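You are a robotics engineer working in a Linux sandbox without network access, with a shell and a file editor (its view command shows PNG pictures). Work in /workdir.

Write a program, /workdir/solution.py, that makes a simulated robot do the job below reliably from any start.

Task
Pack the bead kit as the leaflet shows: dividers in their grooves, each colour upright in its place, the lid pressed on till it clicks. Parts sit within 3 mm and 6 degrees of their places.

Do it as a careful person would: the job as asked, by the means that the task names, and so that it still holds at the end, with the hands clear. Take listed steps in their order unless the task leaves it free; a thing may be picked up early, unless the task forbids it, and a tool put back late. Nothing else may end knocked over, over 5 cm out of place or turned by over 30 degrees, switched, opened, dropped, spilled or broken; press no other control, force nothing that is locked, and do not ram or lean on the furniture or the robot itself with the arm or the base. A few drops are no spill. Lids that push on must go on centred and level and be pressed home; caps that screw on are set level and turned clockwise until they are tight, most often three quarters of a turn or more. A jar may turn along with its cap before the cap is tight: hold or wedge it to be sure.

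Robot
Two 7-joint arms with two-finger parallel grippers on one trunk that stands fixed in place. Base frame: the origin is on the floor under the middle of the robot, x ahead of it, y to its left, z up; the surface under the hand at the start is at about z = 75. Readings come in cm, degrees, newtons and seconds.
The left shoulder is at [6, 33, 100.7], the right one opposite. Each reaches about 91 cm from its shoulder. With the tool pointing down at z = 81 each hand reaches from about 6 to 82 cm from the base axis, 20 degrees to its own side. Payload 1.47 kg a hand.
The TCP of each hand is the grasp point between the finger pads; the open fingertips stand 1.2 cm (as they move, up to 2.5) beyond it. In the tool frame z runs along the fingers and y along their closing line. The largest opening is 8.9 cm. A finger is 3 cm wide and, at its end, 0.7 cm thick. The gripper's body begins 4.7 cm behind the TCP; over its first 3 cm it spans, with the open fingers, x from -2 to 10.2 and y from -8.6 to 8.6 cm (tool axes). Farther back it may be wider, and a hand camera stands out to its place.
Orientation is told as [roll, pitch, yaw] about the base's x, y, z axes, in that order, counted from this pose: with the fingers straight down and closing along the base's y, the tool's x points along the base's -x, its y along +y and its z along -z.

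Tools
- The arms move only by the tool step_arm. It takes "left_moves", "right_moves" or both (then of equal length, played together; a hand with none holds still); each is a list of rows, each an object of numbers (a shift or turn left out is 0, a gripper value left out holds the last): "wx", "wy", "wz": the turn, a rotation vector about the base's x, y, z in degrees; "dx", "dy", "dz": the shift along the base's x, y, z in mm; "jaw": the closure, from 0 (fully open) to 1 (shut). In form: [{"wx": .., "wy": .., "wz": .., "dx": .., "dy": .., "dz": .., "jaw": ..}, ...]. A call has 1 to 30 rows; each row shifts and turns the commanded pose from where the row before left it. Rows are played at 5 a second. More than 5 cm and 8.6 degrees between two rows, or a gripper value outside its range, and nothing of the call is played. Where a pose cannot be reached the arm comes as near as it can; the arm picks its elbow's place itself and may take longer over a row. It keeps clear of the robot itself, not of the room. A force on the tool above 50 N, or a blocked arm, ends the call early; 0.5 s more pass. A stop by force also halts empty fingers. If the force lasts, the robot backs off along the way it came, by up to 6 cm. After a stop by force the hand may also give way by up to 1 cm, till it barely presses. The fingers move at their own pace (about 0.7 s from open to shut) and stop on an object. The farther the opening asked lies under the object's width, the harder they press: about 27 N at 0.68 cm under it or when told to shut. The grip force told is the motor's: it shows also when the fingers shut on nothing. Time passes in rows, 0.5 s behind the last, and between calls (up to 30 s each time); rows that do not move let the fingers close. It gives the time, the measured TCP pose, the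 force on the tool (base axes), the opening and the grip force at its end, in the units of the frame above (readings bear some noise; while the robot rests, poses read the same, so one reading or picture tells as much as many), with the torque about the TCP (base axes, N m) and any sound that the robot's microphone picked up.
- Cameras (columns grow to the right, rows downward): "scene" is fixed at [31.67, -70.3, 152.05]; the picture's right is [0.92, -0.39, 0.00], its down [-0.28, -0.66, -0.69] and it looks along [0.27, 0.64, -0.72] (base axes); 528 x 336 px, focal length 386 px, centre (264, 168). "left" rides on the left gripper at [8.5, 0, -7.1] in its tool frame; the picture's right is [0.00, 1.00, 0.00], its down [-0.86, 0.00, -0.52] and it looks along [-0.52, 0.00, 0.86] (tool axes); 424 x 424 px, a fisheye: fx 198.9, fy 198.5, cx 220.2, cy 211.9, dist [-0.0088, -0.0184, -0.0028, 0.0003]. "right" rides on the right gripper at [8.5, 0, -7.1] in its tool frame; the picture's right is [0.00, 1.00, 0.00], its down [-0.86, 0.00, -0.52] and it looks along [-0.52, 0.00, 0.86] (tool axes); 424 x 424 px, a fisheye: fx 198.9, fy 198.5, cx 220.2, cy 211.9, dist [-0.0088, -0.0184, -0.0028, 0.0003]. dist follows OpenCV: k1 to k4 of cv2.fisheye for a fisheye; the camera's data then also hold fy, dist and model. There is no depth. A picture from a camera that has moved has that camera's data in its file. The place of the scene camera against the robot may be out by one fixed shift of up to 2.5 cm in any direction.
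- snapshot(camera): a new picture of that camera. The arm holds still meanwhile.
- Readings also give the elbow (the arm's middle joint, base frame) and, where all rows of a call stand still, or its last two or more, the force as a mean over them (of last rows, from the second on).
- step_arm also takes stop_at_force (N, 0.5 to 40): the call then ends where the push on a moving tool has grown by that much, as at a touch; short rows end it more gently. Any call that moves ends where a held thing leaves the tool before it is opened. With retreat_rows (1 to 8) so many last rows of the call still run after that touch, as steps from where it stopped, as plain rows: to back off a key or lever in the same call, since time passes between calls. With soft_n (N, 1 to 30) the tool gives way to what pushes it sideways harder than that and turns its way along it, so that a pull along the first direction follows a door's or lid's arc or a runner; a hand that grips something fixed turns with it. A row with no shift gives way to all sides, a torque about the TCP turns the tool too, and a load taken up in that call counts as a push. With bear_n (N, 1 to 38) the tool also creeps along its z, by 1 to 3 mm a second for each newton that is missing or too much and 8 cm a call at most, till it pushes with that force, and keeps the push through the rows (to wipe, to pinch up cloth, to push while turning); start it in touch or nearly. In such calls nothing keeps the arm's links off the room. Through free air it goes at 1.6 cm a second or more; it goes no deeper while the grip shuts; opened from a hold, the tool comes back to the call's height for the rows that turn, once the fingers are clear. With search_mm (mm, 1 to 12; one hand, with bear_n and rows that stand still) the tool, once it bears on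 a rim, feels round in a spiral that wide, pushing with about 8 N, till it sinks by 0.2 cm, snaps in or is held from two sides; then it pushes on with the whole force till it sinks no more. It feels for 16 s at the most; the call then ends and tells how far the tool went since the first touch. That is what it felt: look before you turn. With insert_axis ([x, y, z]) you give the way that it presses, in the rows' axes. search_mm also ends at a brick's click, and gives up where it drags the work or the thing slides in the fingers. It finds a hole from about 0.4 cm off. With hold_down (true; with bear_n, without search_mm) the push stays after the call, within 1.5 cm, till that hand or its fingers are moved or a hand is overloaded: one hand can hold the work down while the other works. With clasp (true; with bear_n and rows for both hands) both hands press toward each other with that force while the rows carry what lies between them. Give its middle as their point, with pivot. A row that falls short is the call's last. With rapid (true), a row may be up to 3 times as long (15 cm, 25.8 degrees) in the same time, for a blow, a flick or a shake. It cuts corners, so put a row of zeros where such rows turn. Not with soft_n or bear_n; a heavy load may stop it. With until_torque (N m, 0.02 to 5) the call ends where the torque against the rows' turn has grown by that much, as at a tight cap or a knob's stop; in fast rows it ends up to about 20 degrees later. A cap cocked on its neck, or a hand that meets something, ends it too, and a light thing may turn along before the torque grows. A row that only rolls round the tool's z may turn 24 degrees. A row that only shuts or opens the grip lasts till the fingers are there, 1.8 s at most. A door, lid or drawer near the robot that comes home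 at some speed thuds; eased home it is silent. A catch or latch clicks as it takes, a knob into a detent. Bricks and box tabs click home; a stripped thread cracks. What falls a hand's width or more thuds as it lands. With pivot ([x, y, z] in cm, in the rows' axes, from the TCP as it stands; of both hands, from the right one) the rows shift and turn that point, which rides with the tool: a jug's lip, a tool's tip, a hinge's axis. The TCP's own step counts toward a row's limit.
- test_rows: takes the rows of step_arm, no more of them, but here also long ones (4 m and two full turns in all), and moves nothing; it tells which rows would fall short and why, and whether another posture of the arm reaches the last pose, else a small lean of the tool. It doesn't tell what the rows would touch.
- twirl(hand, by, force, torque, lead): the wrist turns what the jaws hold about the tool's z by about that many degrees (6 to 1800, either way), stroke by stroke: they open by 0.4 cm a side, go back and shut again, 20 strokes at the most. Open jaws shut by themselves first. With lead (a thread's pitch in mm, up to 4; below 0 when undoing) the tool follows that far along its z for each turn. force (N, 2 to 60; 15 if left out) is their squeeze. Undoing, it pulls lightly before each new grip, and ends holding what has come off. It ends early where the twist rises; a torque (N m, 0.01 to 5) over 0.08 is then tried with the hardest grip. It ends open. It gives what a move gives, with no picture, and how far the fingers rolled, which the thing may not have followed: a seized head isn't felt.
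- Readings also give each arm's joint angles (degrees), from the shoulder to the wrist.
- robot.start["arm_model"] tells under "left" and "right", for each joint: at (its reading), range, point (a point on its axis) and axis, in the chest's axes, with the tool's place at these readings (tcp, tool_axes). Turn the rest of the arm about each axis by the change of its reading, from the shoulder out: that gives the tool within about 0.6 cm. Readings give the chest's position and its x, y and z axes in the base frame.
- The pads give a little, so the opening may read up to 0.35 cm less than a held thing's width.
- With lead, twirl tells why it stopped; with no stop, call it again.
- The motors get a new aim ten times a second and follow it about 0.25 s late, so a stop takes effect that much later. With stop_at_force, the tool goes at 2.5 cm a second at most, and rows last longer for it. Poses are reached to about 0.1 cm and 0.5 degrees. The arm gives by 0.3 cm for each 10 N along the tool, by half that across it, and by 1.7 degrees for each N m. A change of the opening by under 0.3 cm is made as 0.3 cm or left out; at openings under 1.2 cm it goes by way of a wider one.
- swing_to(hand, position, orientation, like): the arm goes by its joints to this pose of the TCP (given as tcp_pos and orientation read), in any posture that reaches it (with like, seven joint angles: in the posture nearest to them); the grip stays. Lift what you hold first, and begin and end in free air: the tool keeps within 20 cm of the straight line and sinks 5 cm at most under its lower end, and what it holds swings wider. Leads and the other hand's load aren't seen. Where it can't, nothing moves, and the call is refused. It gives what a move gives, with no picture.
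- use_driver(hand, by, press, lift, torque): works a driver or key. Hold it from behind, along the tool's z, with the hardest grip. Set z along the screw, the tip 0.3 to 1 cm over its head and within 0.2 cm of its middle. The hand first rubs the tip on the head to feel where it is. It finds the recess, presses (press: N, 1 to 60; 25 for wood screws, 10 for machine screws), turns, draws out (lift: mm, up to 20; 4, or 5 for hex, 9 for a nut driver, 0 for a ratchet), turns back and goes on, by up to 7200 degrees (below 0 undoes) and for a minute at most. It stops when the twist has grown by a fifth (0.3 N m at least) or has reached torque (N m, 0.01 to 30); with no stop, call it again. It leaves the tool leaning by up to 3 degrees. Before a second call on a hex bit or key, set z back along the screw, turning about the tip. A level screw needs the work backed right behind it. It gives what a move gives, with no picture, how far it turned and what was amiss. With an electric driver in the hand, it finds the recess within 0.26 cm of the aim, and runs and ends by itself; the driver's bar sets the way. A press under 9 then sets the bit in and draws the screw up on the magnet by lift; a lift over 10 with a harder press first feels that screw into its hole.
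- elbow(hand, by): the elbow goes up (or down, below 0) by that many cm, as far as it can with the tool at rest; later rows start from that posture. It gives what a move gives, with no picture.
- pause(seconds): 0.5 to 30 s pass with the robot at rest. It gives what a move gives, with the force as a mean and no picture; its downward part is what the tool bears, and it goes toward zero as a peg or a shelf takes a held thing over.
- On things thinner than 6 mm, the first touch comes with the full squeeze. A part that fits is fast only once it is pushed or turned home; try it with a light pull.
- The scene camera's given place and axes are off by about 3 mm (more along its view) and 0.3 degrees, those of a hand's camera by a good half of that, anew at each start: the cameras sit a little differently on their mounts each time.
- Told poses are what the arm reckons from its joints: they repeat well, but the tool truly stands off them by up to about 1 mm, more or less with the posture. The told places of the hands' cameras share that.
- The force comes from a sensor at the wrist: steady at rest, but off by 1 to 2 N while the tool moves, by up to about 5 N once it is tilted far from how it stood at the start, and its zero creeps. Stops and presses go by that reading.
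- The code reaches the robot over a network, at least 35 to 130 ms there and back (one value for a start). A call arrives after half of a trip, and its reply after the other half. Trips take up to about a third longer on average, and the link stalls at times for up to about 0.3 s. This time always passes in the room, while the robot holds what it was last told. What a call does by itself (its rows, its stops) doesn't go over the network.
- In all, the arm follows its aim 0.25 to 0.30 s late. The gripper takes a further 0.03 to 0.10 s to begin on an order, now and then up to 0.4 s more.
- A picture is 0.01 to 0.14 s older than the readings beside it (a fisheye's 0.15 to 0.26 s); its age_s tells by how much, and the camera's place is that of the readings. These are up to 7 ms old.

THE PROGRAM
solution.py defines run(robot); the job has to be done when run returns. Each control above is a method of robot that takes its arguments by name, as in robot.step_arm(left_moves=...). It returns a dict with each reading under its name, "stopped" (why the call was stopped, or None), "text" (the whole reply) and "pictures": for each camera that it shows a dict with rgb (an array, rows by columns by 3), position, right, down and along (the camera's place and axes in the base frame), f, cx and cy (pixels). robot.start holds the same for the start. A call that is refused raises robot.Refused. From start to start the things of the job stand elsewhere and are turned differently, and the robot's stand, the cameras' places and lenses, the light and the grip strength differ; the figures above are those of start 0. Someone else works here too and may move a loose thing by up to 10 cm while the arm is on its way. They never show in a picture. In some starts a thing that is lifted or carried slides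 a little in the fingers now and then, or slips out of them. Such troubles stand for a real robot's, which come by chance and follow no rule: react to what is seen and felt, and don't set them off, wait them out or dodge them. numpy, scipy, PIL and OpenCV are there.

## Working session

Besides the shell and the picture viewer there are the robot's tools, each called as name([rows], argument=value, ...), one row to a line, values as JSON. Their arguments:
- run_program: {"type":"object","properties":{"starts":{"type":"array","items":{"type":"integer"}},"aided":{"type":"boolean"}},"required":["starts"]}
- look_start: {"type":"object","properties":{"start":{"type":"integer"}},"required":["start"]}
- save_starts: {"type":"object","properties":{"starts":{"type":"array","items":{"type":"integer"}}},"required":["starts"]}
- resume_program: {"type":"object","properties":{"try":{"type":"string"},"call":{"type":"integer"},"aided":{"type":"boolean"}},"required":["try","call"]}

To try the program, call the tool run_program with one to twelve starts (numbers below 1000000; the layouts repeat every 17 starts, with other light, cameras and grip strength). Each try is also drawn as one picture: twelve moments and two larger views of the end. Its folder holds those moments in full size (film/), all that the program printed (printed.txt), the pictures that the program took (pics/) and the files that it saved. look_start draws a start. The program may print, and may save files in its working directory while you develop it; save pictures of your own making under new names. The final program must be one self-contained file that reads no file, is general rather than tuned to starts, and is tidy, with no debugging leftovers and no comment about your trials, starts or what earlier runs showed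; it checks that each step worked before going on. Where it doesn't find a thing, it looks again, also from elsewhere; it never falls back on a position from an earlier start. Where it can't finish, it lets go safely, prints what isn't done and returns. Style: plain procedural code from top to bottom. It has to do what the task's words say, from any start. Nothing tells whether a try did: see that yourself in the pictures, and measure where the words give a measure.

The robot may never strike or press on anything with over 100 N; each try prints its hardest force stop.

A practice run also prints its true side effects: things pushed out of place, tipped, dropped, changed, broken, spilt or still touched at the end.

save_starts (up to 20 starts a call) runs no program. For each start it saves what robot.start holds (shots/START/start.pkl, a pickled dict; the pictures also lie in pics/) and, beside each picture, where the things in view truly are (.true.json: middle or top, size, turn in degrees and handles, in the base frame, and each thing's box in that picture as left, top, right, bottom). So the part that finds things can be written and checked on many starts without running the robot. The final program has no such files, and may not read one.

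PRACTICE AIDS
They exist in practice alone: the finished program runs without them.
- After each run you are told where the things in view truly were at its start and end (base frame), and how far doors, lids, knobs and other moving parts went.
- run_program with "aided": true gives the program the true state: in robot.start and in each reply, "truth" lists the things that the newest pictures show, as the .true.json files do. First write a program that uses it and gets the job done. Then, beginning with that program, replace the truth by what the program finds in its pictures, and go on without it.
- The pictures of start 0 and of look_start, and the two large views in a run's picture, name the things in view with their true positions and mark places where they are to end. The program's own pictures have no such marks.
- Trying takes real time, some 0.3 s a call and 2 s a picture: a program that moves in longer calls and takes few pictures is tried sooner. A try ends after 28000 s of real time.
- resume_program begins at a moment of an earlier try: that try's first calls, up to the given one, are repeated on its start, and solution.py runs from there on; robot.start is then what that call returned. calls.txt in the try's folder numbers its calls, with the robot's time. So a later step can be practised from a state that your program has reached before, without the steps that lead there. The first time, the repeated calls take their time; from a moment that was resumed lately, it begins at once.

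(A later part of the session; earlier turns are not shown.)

```bash
cd /workdir && ls tmp | head -100 && wc -l src/*.py
```

```text
a.png
b.png
base.py
boxfit.py
build.sh
c.png
cam.py
col.py
ds.py
dv.sh
e1.py
e2.py
e3.py
e4.py
e5.py
e6.py
e7.py
e8.py
ed.py
edit1.py
edit2.py
edit3.py
ev.sh
ev2.sh
exp.sh
lay.py
leafs.py
lg.sh
lib.py
mk_strays.py
mont.py
p1.py
p2.py
p3.py
p4.py
pl_vision.py
plates.pkl
plates.py
res.py
s0.png
scenes0.png
scenes1.png
scenes2.png
sh.sh
show.py
slip.py
strays.pkl
t1.py
t10.py
t11.py
t12.py
t13.py
t14.py
t15.py
t16.py
t17.py
t18.py
t19.py
t2.py
t20.py
t21.py
t22.py
t23.py
t24.py
t25.py
t26.py
t27.py
t3.py
t30.py
t31.py
t32.py
t33.py
t34.py
t35.py
t36.py
t37.py
t38.py
t39.py
t4.py
t40.py
t41.py
t42.py
t43.py
t44.py
t45.py
t46.py
t47.py
t48.py
t5.py
t50.py
t51.py
t52.py
t53.py
t54.py
t55.py
t56.py
t57.py
t58.py
t59.py
t6.py
   50 src/1_head.py
  592 src/2_vision.py
  265 src/3_motion.py
  693 src/4_job.py
  102 src/devtail.py
 1702 total
```

```bash
cd /workdir && cat src/4_job.py
```

```text
# ---------------------------------------------------------------- getting to know the scene

def locate_box(pics):
    """Takes the box's rough pose from where pink lies on dark. Tells whether it was found."""
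    area = grid(np.arange(25, 95, 0.5), np.arange(-50, 50, 0.5), RIM - 1)
    maps = [np.maximum(box_pink(pic), 0.6 * ramp(pic['value'], 1.5, 1.9)) for pic in pics]
    [(contrast, pose)] = find_rectangles(pics, maps, area, BOX_HALF, 3, np.arange(-90, 90, 2.5))
    if contrast > 0.65:
        state['box'] = pose + [0, 0, 1, 0]
    return contrast > 0.65


def measure_box(pic, reach=8):
    """Updates the box's pose, which has some play in its holder."""
    pose, quality = fit_box(pic, reach)
    if quality < 0.6:
        raise Setback('the box is not where it was')
    state['box'] = pose


def view_of_box(hand, aside, height):
    tips = from_kit([-3, SIDE[hand] * aside, RIM + height])
    travel(hand, tool_pose(tips, state['box'][3]), opening=0)
    call('pause', seconds=0.5)
    return look(hand)


def calibrate(hand):
    """Finds the arm's error in height by touching the box's floor, and then its camera's error."""
    state['box'], quality = fit_box(view_of_box(hand, 2, 8), 16)
    if quality < 0.3:
        raise Setback('the %s camera has no clear view of the box' % hand)
    travel(hand, tool_pose(from_kit([-2, SIDE[hand] * 4, RIM + 1]), state['box'][3]))
    if not lower(hand, FLOOR + TIP - 0.7) or pose_of(hand)[2] > FLOOR + TIP + 0.7:
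        raise Setback('the floor of the box is not where it should be')
    state['lift'][hand] += (FLOOR + TIP - pose_of(hand)[2]) * UP
    state['aim'][hand] = pose_of(hand)
    pics = [view_of_box(hand, *view) for view in ((0, 4), (11, 4), (4, 12))]
    state['box'] = fit_box(pics[0], 16)[0]
    state['error'][hand], quality = fit_camera(pics)
    if quality < 0.6:
        raise Setback('the views of the %s camera do not agree' % hand)
    measure_box(corrected(pics[0], state['error'][hand]), 12)


def survey(hand, shift=0):
    """Pictures of the hand's half of the mat from several places."""
    pics = []
    for x, y, turn in ((-4, 4, 35), (4, 20, 35), (-10, 20, 35), (-5, 35, 35), (6, 28, 170)):
        travel(hand, view_pose(hand, x + shift, SIDE[hand] * (y - abs(shift)), 93, turn), opening=0)
        pics.append(look(hand))
    state['views'][hand], state['taken'] = pics, []


def all_views():
    return [pic for pics in state['views'].values() for pic in pics]


def search(find):
    """What a finder finds in the survey pictures; if nothing, it surveys anew."""
    found = find(all_views()) if state['views'] else None
    for shift in (0, 5, -5):
        if found is not None:
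            break
        for hand in sorted(SIDE, key=lambda hand: hand != state['busy']):
            survey(hand, shift)
        found = find(all_views())
    if found is None:
        raise Setback('it is nowhere to be seen')
    return found


def get_ready():
    state['error'] = {hand: np.zeros(7) for hand in SIDE}
    state.pop('box', None)
    pics = [look(hand) for hand in SIDE]
    for hand in SIDE:
        park(hand)
    for hand, x, y in (('left', 53, 4), ('right', 58, -12), ('left', 48, 20), ('right', 45, -20)):
        travel(hand, np.array([x, y, 100, 0, 0, 0.0]), opening=0)
        pics.append(look(hand))
        if locate_box(pics):
            break
    else:
        raise Setback('the box is nowhere to be seen')
    for hand in SIDE:
        calibrate(hand)
        survey(hand)
    state['racks'] = [(pose, length) for length in (LONG, SHORT)
                      for pose in find_dividers(all_views(), length)]


# ---------------------------------------------------------------- dividers

def plan_divider(centre, line, groove, groove_line):
    """The hand, yaw, pitch and grip offset with which both rack and groove are in reach."""
    plans = []
    for hand in SIDE:
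        yaw = wrist_yaw(hand, centre, line, 180)
        final = yaw + wrap(groove_line - yaw, 180)
        for pitch in (0, 10, -10, 15, -15, 20, -20, 25, -25):
            shift = 2.3 * np.sign(pitch)
            far = max(strain(hand, place + shift * heading(way), way, pitch, 0.5)
                      for place, way in ((centre, yaw), (groove, final)))
            cost = 20 * far + abs(pitch) + stretch(hand, centre) / 100
            plans.append((cost, hand, yaw, pitch, shift))
    return min(plans)[1:]


def pick_divider(pose, length, groove):
    """Looks at a standing divider from just above and grips it. Returns the hand."""
    hand, yaw, pitch, shift = plan_divider(pose[:3], pose[3] + 90, groove[:3], groove[3] + 90)
    for _ in range(3):
        travel(hand, tool_pose(pose[:3] + shift * heading(yaw) + 2.5 * UP, yaw, pitch), opening=1.8)
        pic, rough = look(hand), pose
        pose, quality = fit_outline(pic, pic['white'], rectangle((0.1, length / 2)), pose, 10)
        if quality < 0.4:
            raise Setback('the divider is not where it was')
        yaw += wrap(pose[3] + 90 - yaw, 180)
        if np.linalg.norm(pose[:2] - rough[:2]) < 0.5:
            break
    depth = 0.97 - 1.5 * abs(np.sin(np.radians(pitch)))
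    goal = tool_pose(pose[:3] + shift * heading(yaw) - depth * UP, yaw, pitch)
    line_up(hand, raised(goal, 1.5))
    lower(hand, goal[2], 4, 0.6)
    grip(hand, pose[:3], 0.1, 0.5)
    return hand


def length_of(index):
    """The long divider has index 0, and the short ones follow from left to right."""
    return SHORT if index else LONG


def groove_of(index):
    """The flat pose of a divider's top edge when it is home."""
    along, turn = (CELL * (2.5 - index), 90) if index else (0, 0)
    return np.r_[from_kit([0, along, FLOOR + DIVIDER_HEIGHT]), state['box'][3] + turn]


def insert_divider(hand, index):
    _, _, _, _, pitch, yaw = state['aim'][hand]
    yaw += wrap(groove_of(index)[3] + 90 - yaw, 180)
    hover = carrying_pose(hand, groove_of(index)[:3] + (RIM - FLOOR + 1.7) * UP, yaw, pitch)
    rise(hand, hover[2], 1.0)
    move(hand, hover, 2.0, rest=3)
    pic = look(hand)
    measure_box(pic)
    yaw += wrap(groove_of(index)[3] + 90 - yaw, 180)
    home = groove_of(index)[:3]
    if index:
        crossing, quality = fit_divider_sides(pic, np.r_[home, state['box'][3]], 7, (0,))
        home += np.clip(crossing[:3] - home, -0.2, 0.2) * 0.7 * (quality > 0.5)
    else:
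        home += 0.05 * heading(yaw)
    allowed = 1.5 if index and abs(pitch) < 5 else 0.5
    if not feel_in(hand, carrying_pose(hand, home, yaw, pitch), RIM - FLOOR + 0.4, allowed):
        raise Setback('the divider does not go into its grooves')
    release(hand, 1.5)


def look_down(hand, place):
    """A picture from above a place in the box, with the box's pose brought up to date."""
    travel(hand, np.r_[place[:2], TRAVEL, 0, 0, state['box'][3]], opening=5.5)
    pic = look(hand)
    measure_box(pic)
    return pic


def divider_is_home(index):
    """Looks whether a divider runs along its grooves, and feels whether both halves are down."""
    half, groove = length_of(index) / 2, groove_of(index)
    hand = hand_for(*groove[:3] + np.outer([half, -half], heading(groove[3] + 90)))
    pic = look_down(hand, groove)
    groove = groove_of(index)
    pose, quality = fit_divider_sides(pic, groove, 2 * half)
    ends = pose[:3] + np.outer([half, -half], heading(pose[3] + 90))
    if quality < 0.5 or outside(ends, groove, (0.3, 2 * half)).max() > 0:
        return False
    for along in (half - 2.4, 2.4 - half):
        goal = tool_pose(groove[:3] + along * heading(groove[3] + 90),
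                         wrist_yaw(hand, groove, groove[3], 180))
        travel(hand, raised(goal, 2.5), opening=0)
        if not lower(hand, goal[2] - 0.6) or abs(pose_of(hand)[2] - goal[2]) > 0.3:
            return False
    return True


def look_at_stray(stray):
    """Fits a stray divider anew from close by. A lying one gets its top edge on its pose's y."""
    place, pics = stray['pose'][:3], []
    hand = nearer_hand(place)
    way = azimuth(hand, place)
    for ahead, aside, turn in ((3, -6, 35), (3, 6, 35), (0, 3, 125)):
        x, y, _ = to_kit(place + turned([ahead, SIDE[hand] * aside, 0], way))
        travel(hand, view_pose(hand, x, y, TRAVEL + 2, turn), opening=4.6)
        pics.append(look(hand))
    stray = fit_stray(pics, stray['pose'], stray['length'])
    pose = stray['pose']
    if stray['lying'] and top_side(pics, stray) < 0:
        pose[3:] = -pose[3], -pose[4], pose[5] + 180
    pose[2] = max(pose[2], MAT + (0.2 if stray['lying'] else DIVIDER_HEIGHT))
    pose[3:5] *= abs(pose[3:5]) > [12 if in_box(pose[:3]) else 90, 5]
    return stray


def finger_outline(opening, depth):
    """Points on the outsides of both fingers, from a place that lies this deep between them."""
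    profile = (0, 0), (FINGER, 0), (1.45, 0.9), (1.9, 3)
    return np.array([(x, side * (opening / 2 + y), z - depth)
                     for x, side, (y, z) in product((-1.5, 0, 1.5), (1, -1), profile)])


def plan_stray_grip(stray, dividers):
    """The hand, pose and opening for a stray divider, and whether that hold can stand it up.

    A standing one is taken by its faces. A lying one is taken by its edges, and best so that
    enough of it is left ahead for the other hand. None where the fingers have no room.
    """
    pose, lying, end = stray['pose'], stray['lying'], stray['length'] / 2 + 0.7
    opening, depth, leans = (2.8, -0.2, [0]) if lying else (1.5, 0.8, [0, 20, -20])
    fingers, plans = finger_outline(opening, depth), []
    for along, way, lean in product(np.linspace(-end, end, 33), (1, -1), leans):
        place, axes = pose[:3] + along * frame(pose[3:])[0], frame(pose[3:] + [lean, 0, 0])
        room = clearance(place + fingers @ axes, pose[:3], in_box(pose[:3]), dividers).min()
        handy = not lying or (way == 1 and along < stray['length'] / 2 + 0.4 - APART)
        for hand in SIDE if room > 0.05 else ():
            yaw = wrist_yaw(hand, place, pose[5] + 90 - 90 * way)
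            goal = np.r_[place + (TIP - 0.97) * axes[2], way * (pose[3] + lean), way * pose[4], yaw]
            cost = (abs(along + APART / 2 * lying) / 4 - place[2] - 4 * min(room, 0.4)
                    + abs(lean) / 25 + 3 * strain(hand, place, yaw, goal[4]) - 3 * handy
                    + stretch(hand, place) / 50 + abs(SIDE[hand] * yaw - 35) / 300)
            plans.append((cost, hand, goal, opening, handy))
    return min(plans, key=lambda plan: plan[0])[1:] if plans else None


def drag_stray(stray, dividers):
    """Draws a stray divider with the fingertips to where it can be gripped, if a way is free."""
    pose, fingers = stray['pose'], finger_outline(0, -0.2) @ frame([0, 0, stray['pose'][5]])
    for size, turn in product((3, 6), (90, -90, 0, 180) if stray['lying'] else (90, -90)):
        way = heading(pose[5] + turn)
        path = pose[:3] + np.outer(np.linspace(0.5, size + 0.5, 7), way)
        free = clearance(path[:, None] + fingers, pose[:3], in_box(pose[:3]), dividers).min() > 0
        if free and plan_stray_grip(dict(stray, pose=pose + np.r_[size * way, 0, 0, 0]), dividers):
            hand = hand_for(*path)
            nudge(hand, path[0], size * way, wrist_yaw(hand, path[0], pose[5], 180))
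            return


def grip_stray(stray, dividers):
    """Grips and lifts a stray divider. Returns the hand, and whether its hold can stand it up."""
    plan = plan_stray_grip(stray, dividers)
    if plan is None:
        drag_stray(stray, dividers)
        raise Setback('the stray divider leaves no room for the fingers')
    hand, goal, opening, handy = plan
    travel(hand, raised(goal, 4), opening)
    line_up(hand, raised(goal, 1.8))
    if lower(hand, goal[2], 2) and stray['lying']:
        play(hand, state['aim'][hand], 1, rest=4, bear_n=3)
        state['aim'][hand][2] = pose_of(hand)[2]
    if stray['lying']:
        grip(hand, stray['pose'][:3] - 0.2 * UP, 1.7, 2.3)
    else:
        grip(hand, stray['pose'][:3], 0.1, 0.5)
    rise(hand, TRAVEL + 1, 1.0)
    return hand, handy


def hand_over(giver):
    """Passes a divider held by its edges to the other hand, by its faces. Returns that hand."""
    taker = spare = next(hand for hand in SIDE if hand != giver)
    angles = {hand: [45, 0, 70 + 90 * SIDE[hand]] for hand in SIDE}
    along, across, normal = frame(angles[giver])
    offer = np.r_[MEETING - APART / 2 * along + state['held'][2] * normal, angles[giver]]
    travel(giver, np.r_[offer[:3], 0, 0, state['aim'][giver][5]])
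    move(giver, offer, rest=2)
    top = offer[:3] + state['held'] @ tool_axes(angles[giver]) + DIVIDER_HEIGHT / 2 * across
    goal = np.r_[MEETING + APART / 2 * along + TIP * across, angles[taker]]
    state['busy'] = taker
    try:
        travel(taker, drawn_back(goal, 7), opening=2.6)
        move(taker, goal, 1.0, rest=2)
        grip(taker, top, 0.1, 0.5)
        spare = giver
    finally:
        set_opening(spare, 3)
        move(spare, drawn_back(state['aim'][spare], 8), 1.5, rest=0)
        park(spare)
        state['busy'] = giver if spare == taker else taker
    move(taker, np.r_[goal[:3], 0, 0, goal[5]], rest=0)
    return taker


def set_on_lid(hand, stray):
    """Stands or lays the held divider on the lid's plate, and notes its new pose."""
    lid, (*place, _, _, line) = state['lid'], stray['pose']
    shift, turn = ([3.3, 0, 0], 90) if stray['length'] == LONG else ([0, 7.5, 0], 0)
    top = min((lid[:3] + side * turned(shift, lid[3]) for side in (1, -1)),
              key=lambda spot: np.linalg.norm(spot - place))
    top[2] += 0.3 if stray['lying'] else DIVIDER_HEIGHT
    yaw = wrist_yaw(hand, top, lid[3] + turn, 180)
    stray['pose'] = np.r_[top, 0, 0, yaw + 180 * round((line - state['source'][5]) / 180)]
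    state['source'] = goal = carrying_pose(hand, top, yaw, 0)
    travel(hand, raised(goal, 4), step=2.0)
    move(hand, raised(goal, 1.2), 1.5, rest=0)
    if stray['lying']:
        lower(hand, top[2] + TIP, 2)
    elif not lower(hand, goal[2] - 0.8, 2):
        raise Setback('there is nothing under the divider')
    release(hand, state['width'] + 1.5)
    rise(hand, TRAVEL)


def recover_divider(index):
    """Stands a divider that has gone astray on the lid. Returns its flat pose; None if none is."""
    search(find_lid)
    racked = [pose for pose in find_dividers(all_views(), length_of(index))
              if any(np.linalg.norm(pose[:2] - rack[:2]) < 1 for rack, _ in state['racks'])]
    if len(racked) >= (5 - index if index else 1):
        return None
    placed = [(groove_of(n), length_of(n)) for n in range(index)]
    known = placed + state['racks']
    looks = map(look_at_stray, find_strays(all_views(), length_of(index), known)[:3])
    stray = next((fit for fit in looks if is_stray(fit, known, 0.25)), None)
    if stray is None:
        return None
    note_rounds(all_views())
    state['views'].clear()
    for _ in range(2):
        hand, handy = grip_stray(stray, placed + state['racks'][index + 1:])
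        if handy and stray['lying']:
< truncated lines 335-369 >
...d['kind'] == kind
                                    and np.linalg.norm(missed['centre'] - thing['centre']) < 2)
        for thing in sorted(things, key=lambda thing: -thing['quality']):
            if (kind in wanted and thing['quality'] > 0.45
                    and all(np.linalg.norm(thing['centre'] - place) > 2.4 for place in known)):
                state['loose'].append(thing)
                known.append(thing['centre'])
                wanted.remove(kind)


def choose_round(index, pics=None):
    """The loose thing for a cell; of two reels, the one on the cell's side."""
    if pics is not None:
        note_rounds(pics)
    side = np.sign(to_kit(cell_of(index))[1])
    things = [thing for thing in state['loose'] if thing['kind'] == LEAFLET[index]]
    return max(things, default=None, key=lambda thing: (
        min(thing['quality'], 0.8) + 0.15 * side * np.sign(to_kit(thing['centre'])[1])))


def clearance(places, own, inside=False, dividers=()):
    """How far places are from whatever stands as high, apart from the thing at own."""
    beyond = outside(places, state['box'], BOX_HALF)
    gaps = [(-beyond - WALL if inside else beyond, RIM),
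            (outside(abs(to_kit(places)), np.r_[BOX_HALF, 0, 0] - [0.2, 0.2, 0, 0], 1.2), HOLDER)]
    gaps += [(outside(places, pose, (0.7, length / 2 - 0.7)), MAT + 0.8)
             for pose, length in state['racks']]
    gaps += [(outside(places, pose, (0.1, length / 2)), pose[2] - 0.3) for pose, length in dividers]
    if state['lid'] is not None:
        gaps += [(outside(places, state['lid'], LID_HALF), MAT + LID_PLATE),
                 (outside(places, state['lid'], HANDLE_HALF), MAT + LID_HANDLE)]
    centres = [cell_of(index) for index in state['packed']]
    centres += [thing['centre'] for thing in state['loose']]
    gaps += [(np.linalg.norm((places - centre)[..., :2], axis=-1) - RADIUS, centre[2] + RADIUS)
             for centre in centres if np.linalg.norm(centre - own) > 2]
    return np.min([np.where(places[..., 2] < top + 0.2, gap, 99) for gap, top in gaps], 0)


def free_spot(hand, thing, hands):
    """A clear place on the hand's half of the mat that these hands all reach."""
    spots = grid(np.arange(-16, 8.0), SIDE[hand] * np.arange(16, 29.0), MAT).reshape(-1, 3)
    places = from_kit(spots)
    strains = [sum(strain(one, place, margin=2) for one in hands)
               + max(36 - stretch(hand, place), 0) for place in places]
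    score = np.minimum(clearance(places, thing['centre']), 5.5) - strains - 0.03 * abs(spots[:, 1])
    return places[score.argmax()]


def plan_fingers(centre, tips, yaw):
    """Finds room for a finger on each side. Returns the room, the tips' middle and the opening."""
    gaps = np.arange(0.05, 0.75, 0.05)
    rooms, faces = [], []
    for side in (1, -1):
        fingers = grid(np.linspace(-1.5, 1.5, 5), side * (RADIUS + gaps + FINGER / 2), 0)
        room = clearance(tips + turned(fingers, yaw), centre, in_box(centre)).min(0) - FINGER / 2
        best = np.minimum(room, gaps).argmax()
        rooms.append(min(room[best], gaps[best]))
        faces.append(RADIUS + gaps[best])
    return min(rooms), tips + (faces[0] - faces[1]) / 2 * heading(yaw + 90), sum(faces)


def plan_grasp(hand, thing):
    """The pose in which to grip a pack or reel, the opening, and the room for the fingers."""
    centre, tilt = thing['centre'], thing['tilt']
    if tilt >= 90 and thing.get('laid'):
        yaw = thing['yaw'] + 180 if tilt == 90 else state['box'][3] + 90 * SIDE[hand]
        tips = centre + 0.4 * axis_of(tilt, thing['yaw']) + 0.5 * tool_axes([0, -25, yaw])[2]
        return tool_pose(tips, wrist_yaw(hand, centre, yaw), -25), 4.6, 0.7
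    tips = centre - {0: -0.6, 28: 0.0, 180: -0.6}.get(tilt, 0.8) * UP
    sunk = in_box(centre) and tips[2] < FLOOR + DIVIDER_HEIGHT + 0.3
    if sunk:
        tips[2] = FLOOR + DIVIDER_HEIGHT + 0.1
    turns = np.arange(0, 360, {28: 180, 58: 180, 90: 90}.get(tilt, 10))
    first = thing['yaw'] if tilt % 180 else state['box'][3]
    plans = []
    for turn, shift in product(turns, (0, 0.9, -0.9)):
        yaw, by_ends = wrist_yaw(hand, centre, first + turn), tilt == 90 and turn % 180 != 0
        if sunk and not by_ends and tilt == 90:
            continue
        room, middle, opening = plan_fingers(centre, tips + shift * heading(yaw), yaw)
        camera = to_kit(centre - 10 * heading(yaw))[0]
        wound = SIDE[hand] * (yaw - azimuth(hand, centre))
        for pitch in (0, -10, 10, -20, 20):
            cost = (abs(pitch) / 30 - 2 * room - 10 * min(room, 0.1) + abs(wound - 35) / 300
                    + max(10 - wound, wound - 320, 0) / 30 + max(camera - 14, 0) / 3
                    + strain(hand, centre, yaw, pitch) + 2.5 * by_ends + 2 * abs(shift))
            plans.append((cost, tool_pose(middle, yaw, pitch), opening, room))
    return min(plans, key=lambda plan: plan[0])[1:]


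def grasp_round(hand, thing):
    """Grips a thing. One that leaves no room for the fingers is drawn clear instead."""
    centre = thing['centre']
    goal, opening, room = plan_grasp(hand, thing)
    if room < 0.04:
        ways = 1.2 * np.array([heading(way) for way in range(0, 360, 15)])
        way = ways[clearance(centre + ways - UP, centre, in_box(centre)).argmax()]
        nudge(hand, centre + HEIGHT / 2 * UP, way, state['box'][3])
        return False
    travel(hand, raised(goal, 3.8), opening)
    if not feel_in(hand, goal, 2.6 if thing['tilt'] else 1.3, 0.55, 0):
        raise Setback('the fingers are held up')
    grip(hand, centre, 2.4, 3.7)
    return True


def pick_round(hand, thing):
    """Looks at a thing from the side and from just above, updates its pose, and grips it."""
    for _ in range(5):
        goal = plan_grasp(hand, thing)[0]
        above = drawn_back(goal, 4.2)
        easy = from_kit([-6, SIDE[hand] * 14, 0])
        aside = min((thing['centre'] + side * 12 * heading(goal[5] + 90) for side in (1, -1)),
                    key=lambda place: np.linalg.norm((place - easy)[:2]))
        aside = view_pose(hand, *to_kit(aside)[:2], max(TRAVEL, above[2]))
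        travel(hand, np.r_[aside[:5], goal[5]], opening=4.6)
        pics = [look(hand)]
        travel(hand, above)
        pics.append(look(hand))
        seen = fit_round(pics, thing['kind'], thing['centre'])
        latest = fit_round(pics[1:], thing['kind'], seen['centre'], 0.4)
        if seen['quality'] < 0.45 or latest['quality'] < (0.15 if in_box(seen['centre']) else 0.45):
            state['missed'].append(thing)
            raise Setback('it is not where it was')
        thing.update(seen)
        change = plan_grasp(hand, thing)[0] - goal
        if np.linalg.norm(change[:3]) < 1.2 and grasp_round(hand, thing):
            rise(hand, max(TRAVEL - 1, goal[2] + 1.5))
            return
    raise Setback('it gives no hold')


def set_aside(hand, thing, hands):
    """Sets the held thing down on a free place: upright if it can, else ready to be stood up."""
    _, _, _, _, pitch, yaw = state['aim'][hand]
    place, outward = free_spot(hand, thing, hands), state['box'][3] + 90 * SIDE[hand]
    lean = thing['tilt'] * round(heading(thing['yaw']) @ heading(yaw))
    if thing.get('laid') and thing['tilt'] >= 90:
        place, yaw, pitch, tilt = thing['centre'], outward, 52, thing['tilt'] - 90
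    elif thing['tilt'] >= 58:
        yaw = wrist_yaw(hand, place, yaw + outward + 180 - thing['yaw'])
        tilt = max(thing['tilt'], 90)
    else:
        yaw = outward if lean else azimuth(hand, place) + 35 * SIDE[hand]
        pitch, tilt = np.clip(pitch - lean, -25, 50), 0
    centre = np.r_[place[:2], MAT + RADIUS]
    goal = carrying_pose(hand, centre, yaw, pitch)
    move(hand, raised(goal, max(TRAVEL - 1 - goal[2], 5)), 2.0, rest=0)
    move(hand, raised(goal, 1.8), 1.5, rest=0)
    lower(hand, goal[2] - 1.2)
    thing.update(centre=centre, tilt=tilt, yaw=outward + 180, laid=True)
    release(hand, 4.8)
    move(hand, raised(drawn_back(state['aim'][hand], 2), 2), 1.0, rest=0)


def stand_in_cell(hand, index):
    hover = carrying_pose(hand, cell_of(index), state['box'][3], 0)
    move(hand, raised(hover, TRAVEL - 0.5 - hover[2]), 2.5, rest=3)
    measure_box(look(hand))
    goal = carrying_pose(hand, cell_of(index), state['box'][3], 0)
    move(hand, raised(goal, 2.4), 1.5, rest=0)
    line_up(hand, raised(goal, 1.0))
    lower(hand, goal[2] - 0.3)
    release(hand, state['width'] + 0.38)
    rise(hand, TRAVEL - 1, 1.0)


def centre_in_cell(index, allowed):
    """Looks into a cell and slides its thing to the middle. Tells whether it stands there."""
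    state['packed'].discard(index)
    hand, doubtful = hand_for(cell_of(index)), state['stale']
    for tries in range(6):
        pic = look_down(hand, cell_of(index))
        centre, quality = fit_top(pic, LEAFLET[index], cell_of(index))
        miss = np.linalg.norm(centre - cell_of(index))
        if quality < 0.6 or miss > 1.4 or fit_round([pic], LEAFLET[index], centre, 0.4)['tilt']:
            return False
        if miss < allowed + 0.015 * tries and not doubtful:
            state['packed'].add(index)
            return True
        top = nudge(hand, centre + HEIGHT / 2 * UP, cell_of(index) - centre, state['box'][3])
        if abs(top - FLOOR - HEIGHT) > 0.25:
            return False
        doubtful = False
    raise Setback('it is off the middle of its cell')


def put_round(index):
    thing = None if state['stale'] else choose_round(index)
    if state['stale'] and centre_in_cell(index, 0.1):
        return
    thing = thing or search(lambda pics: choose_round(index, pics))
    for _ in range(6):
        hand = nearer_hand(thing['centre'])
        able = [one for one in SIDE
                if strain(one, cell_of(index)) + strain(one, thing['centre']) == 0]
        if thing['tilt'] == 0 and able and hand not in able:
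            hand = able[0]
        pick_round(hand, thing)
        square = abs(state['aim'][hand][4]) < 1 and abs(state['held'][0]) < 0.6
        if thing['tilt'] == 0 and hand in able and square:
            break
        set_aside(hand, thing, {hand, nearer_hand(cell_of(index))})
    else:
        raise Setback('it will not stand up')
    stand_in_cell(hand, index)
    state['loose'] = [other for other in state['loose'] if other is not thing]
    if not centre_in_cell(index, 0.1):
        raise Setback('it does not stand in its cell')


def check_round(index):
    """Makes sure that a packed thing has kept its place."""
    if state['stale']:
        put_round(index)
    elif not centre_in_cell(index, 0.13):
        raise Setback('it no longer stands in its cell')


# ---------------------------------------------------------------- lid

def lay_lid_aside(hand, handle):
    """Lifts a lid that rests askew off the box and lays it in front. Returns its flat pose."""
    yaw = wrist_yaw(hand, handle, handle[3] + 90, 180)
    goal = tool_pose(handle[:3] - 1.1 * UP, yaw)
    travel(hand, raised(goal, 4), opening=3.4)
    lower(hand, goal[2])
    grip(hand, handle[:3] - (LID_HANDLE - LID_PLATE) * UP, 0.9, 2.1)
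    rise(hand, TRAVEL + 2, 1.0)
    pose = np.r_[from_kit([-BOX_HALF[0] - LID_HALF[0] - 2.5, 0, MAT + LID_PLATE]), state['box'][3]]
    goal = carrying_pose(hand, pose[:3], yaw + wrap(pose[3] + 90 - yaw, 180), 0)
    move(hand, raised(goal, TRAVEL + 2 - goal[2]), 1.5)
    lower(hand, goal[2] - 1.5, 2)
    release(hand, 4)
    return pose


def pick_lid(hand, pose):
    handle = (LID_HANDLE - LID_PLATE) * UP
    for _ in range(3):
        yaw = wrist_yaw(hand, pose, pose[3] + 90, 180)
        travel(hand, tool_pose(pose[:3] + handle + 2 * UP, yaw), opening=4)
        rough, pose = pose, fit_lid(look(hand))
        if np.linalg.norm(pose[:2] - rough[:2]) < 1:
            break
    goal = tool_pose(pose[:3] + handle - 1.6 * UP, wrist_yaw(hand, pose, pose[3] + 90, 180))
    line_up(hand, raised(goal, 1.8))
    lower(hand, goal[2], 4, 0.6)
    grip(hand, pose[:3], 0.9, 1.5)


def lid_is_level(hand):
    """Feels with the shut fingertips whether the handle is as low as that of a well seated lid."""
    top = from_kit([0, 0, RIM + 0.3 + LID_HANDLE - LID_PLATE])
    goal = tool_pose(top, wrist_yaw(hand, top, state['box'][3] + 90, 180))
    rise(hand, goal[2] + 1.5)
    travel(hand, raised(goal, 1.5), opening=0)
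    return lower(hand, goal[2] - 0.6, 4) and pose_of(hand)[2] < goal[2] + 0.25


def press_lid(hand):
    for force in (12, 20, 26, 32, 38, 38):
        play(hand, state['aim'][hand], 1.0, rest=8, bear_n=force)
        if 'snap' in state['reading']['text']:
            return rise(hand, TRAVEL + 4)
    raise Setback('the lid does not click')


def put_lid():
    hand, handle = nearer_hand(state['box']), None
    if state['stale']:
        survey(hand)
        handle = find_handle_at_box(all_views())
    if handle is not None and np.linalg.norm(to_kit(handle[:3])[:2]) < 0.7 and lid_is_level(hand):
        return press_lid(hand)
    pick_lid(hand, search(find_lid) if handle is None else lay_lid_aside(hand, handle))
    yaw = wrist_yaw(hand, state['box'], state['box'][3] + 90, 180)
    goal = carrying_pose(hand, from_kit([0, 0, RIM + 0.3]), yaw, 0)
    rise(hand, goal[2] + 3, 1.0)
    move(hand, raised(goal, 3), 1.5)
    feel_in(hand, goal, 1.6, 0.6)
    release(hand, 3)
    if not lid_is_level(hand):
        raise Setback('the lid does not sit level on the box')
    press_lid(hand)


# ---------------------------------------------------------------- the job

def attempt(what, step, *arguments):
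    """Does a step, with fresh looks after each setback. Tells whether it got done."""
    state['stale'] = False
    for _ in range(10):
        try:
            step(*arguments)
            return True
        except Setback as setback:
            print('%s: %s.' % (what, setback))
            state['stale'] = True
            state['views'].clear()
            if state['busy']:
                let_go(state['busy'])
    return False


def run(robot):
    state.clear()
    state.update(robot=robot, reading=robot.start, views={}, busy=None, held=None, taken=[],
                 mount={}, cast={}, packed=set(), loose=[], missed=[])
    state['lift'] = {hand: np.zeros(3) for hand in SIDE}
    state['aim'] = {hand: pose_of(hand) for hand in SIDE}
    steps = [('looking round', get_ready), ('long divider', put_divider, 0)]
    steps += [('short divider %d' % n, put_divider, n) for n in range(1, 5)]
    steps += [('cell %d (%s)' % (n + 1, kind), put_round, n) for n, kind in enumerate(LEAFLET)]
    steps += [('check of cell %d' % (n + 1), check_round, n)
              for n in (9, 4, 3, 8, 7, 2, 1, 6, 5, 0)]
    steps += [('lid', put_lid)]
    for done, step in enumerate(steps):
        if not attempt(*step):
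            print('Not done: %s and the %d steps after it.' % (step[0], len(steps) - done - 1))
            break
    else:
        print('The kit is packed and its lid has clicked.')
    if state['busy']:
        attempt('moving clear', park, state['busy'])
```

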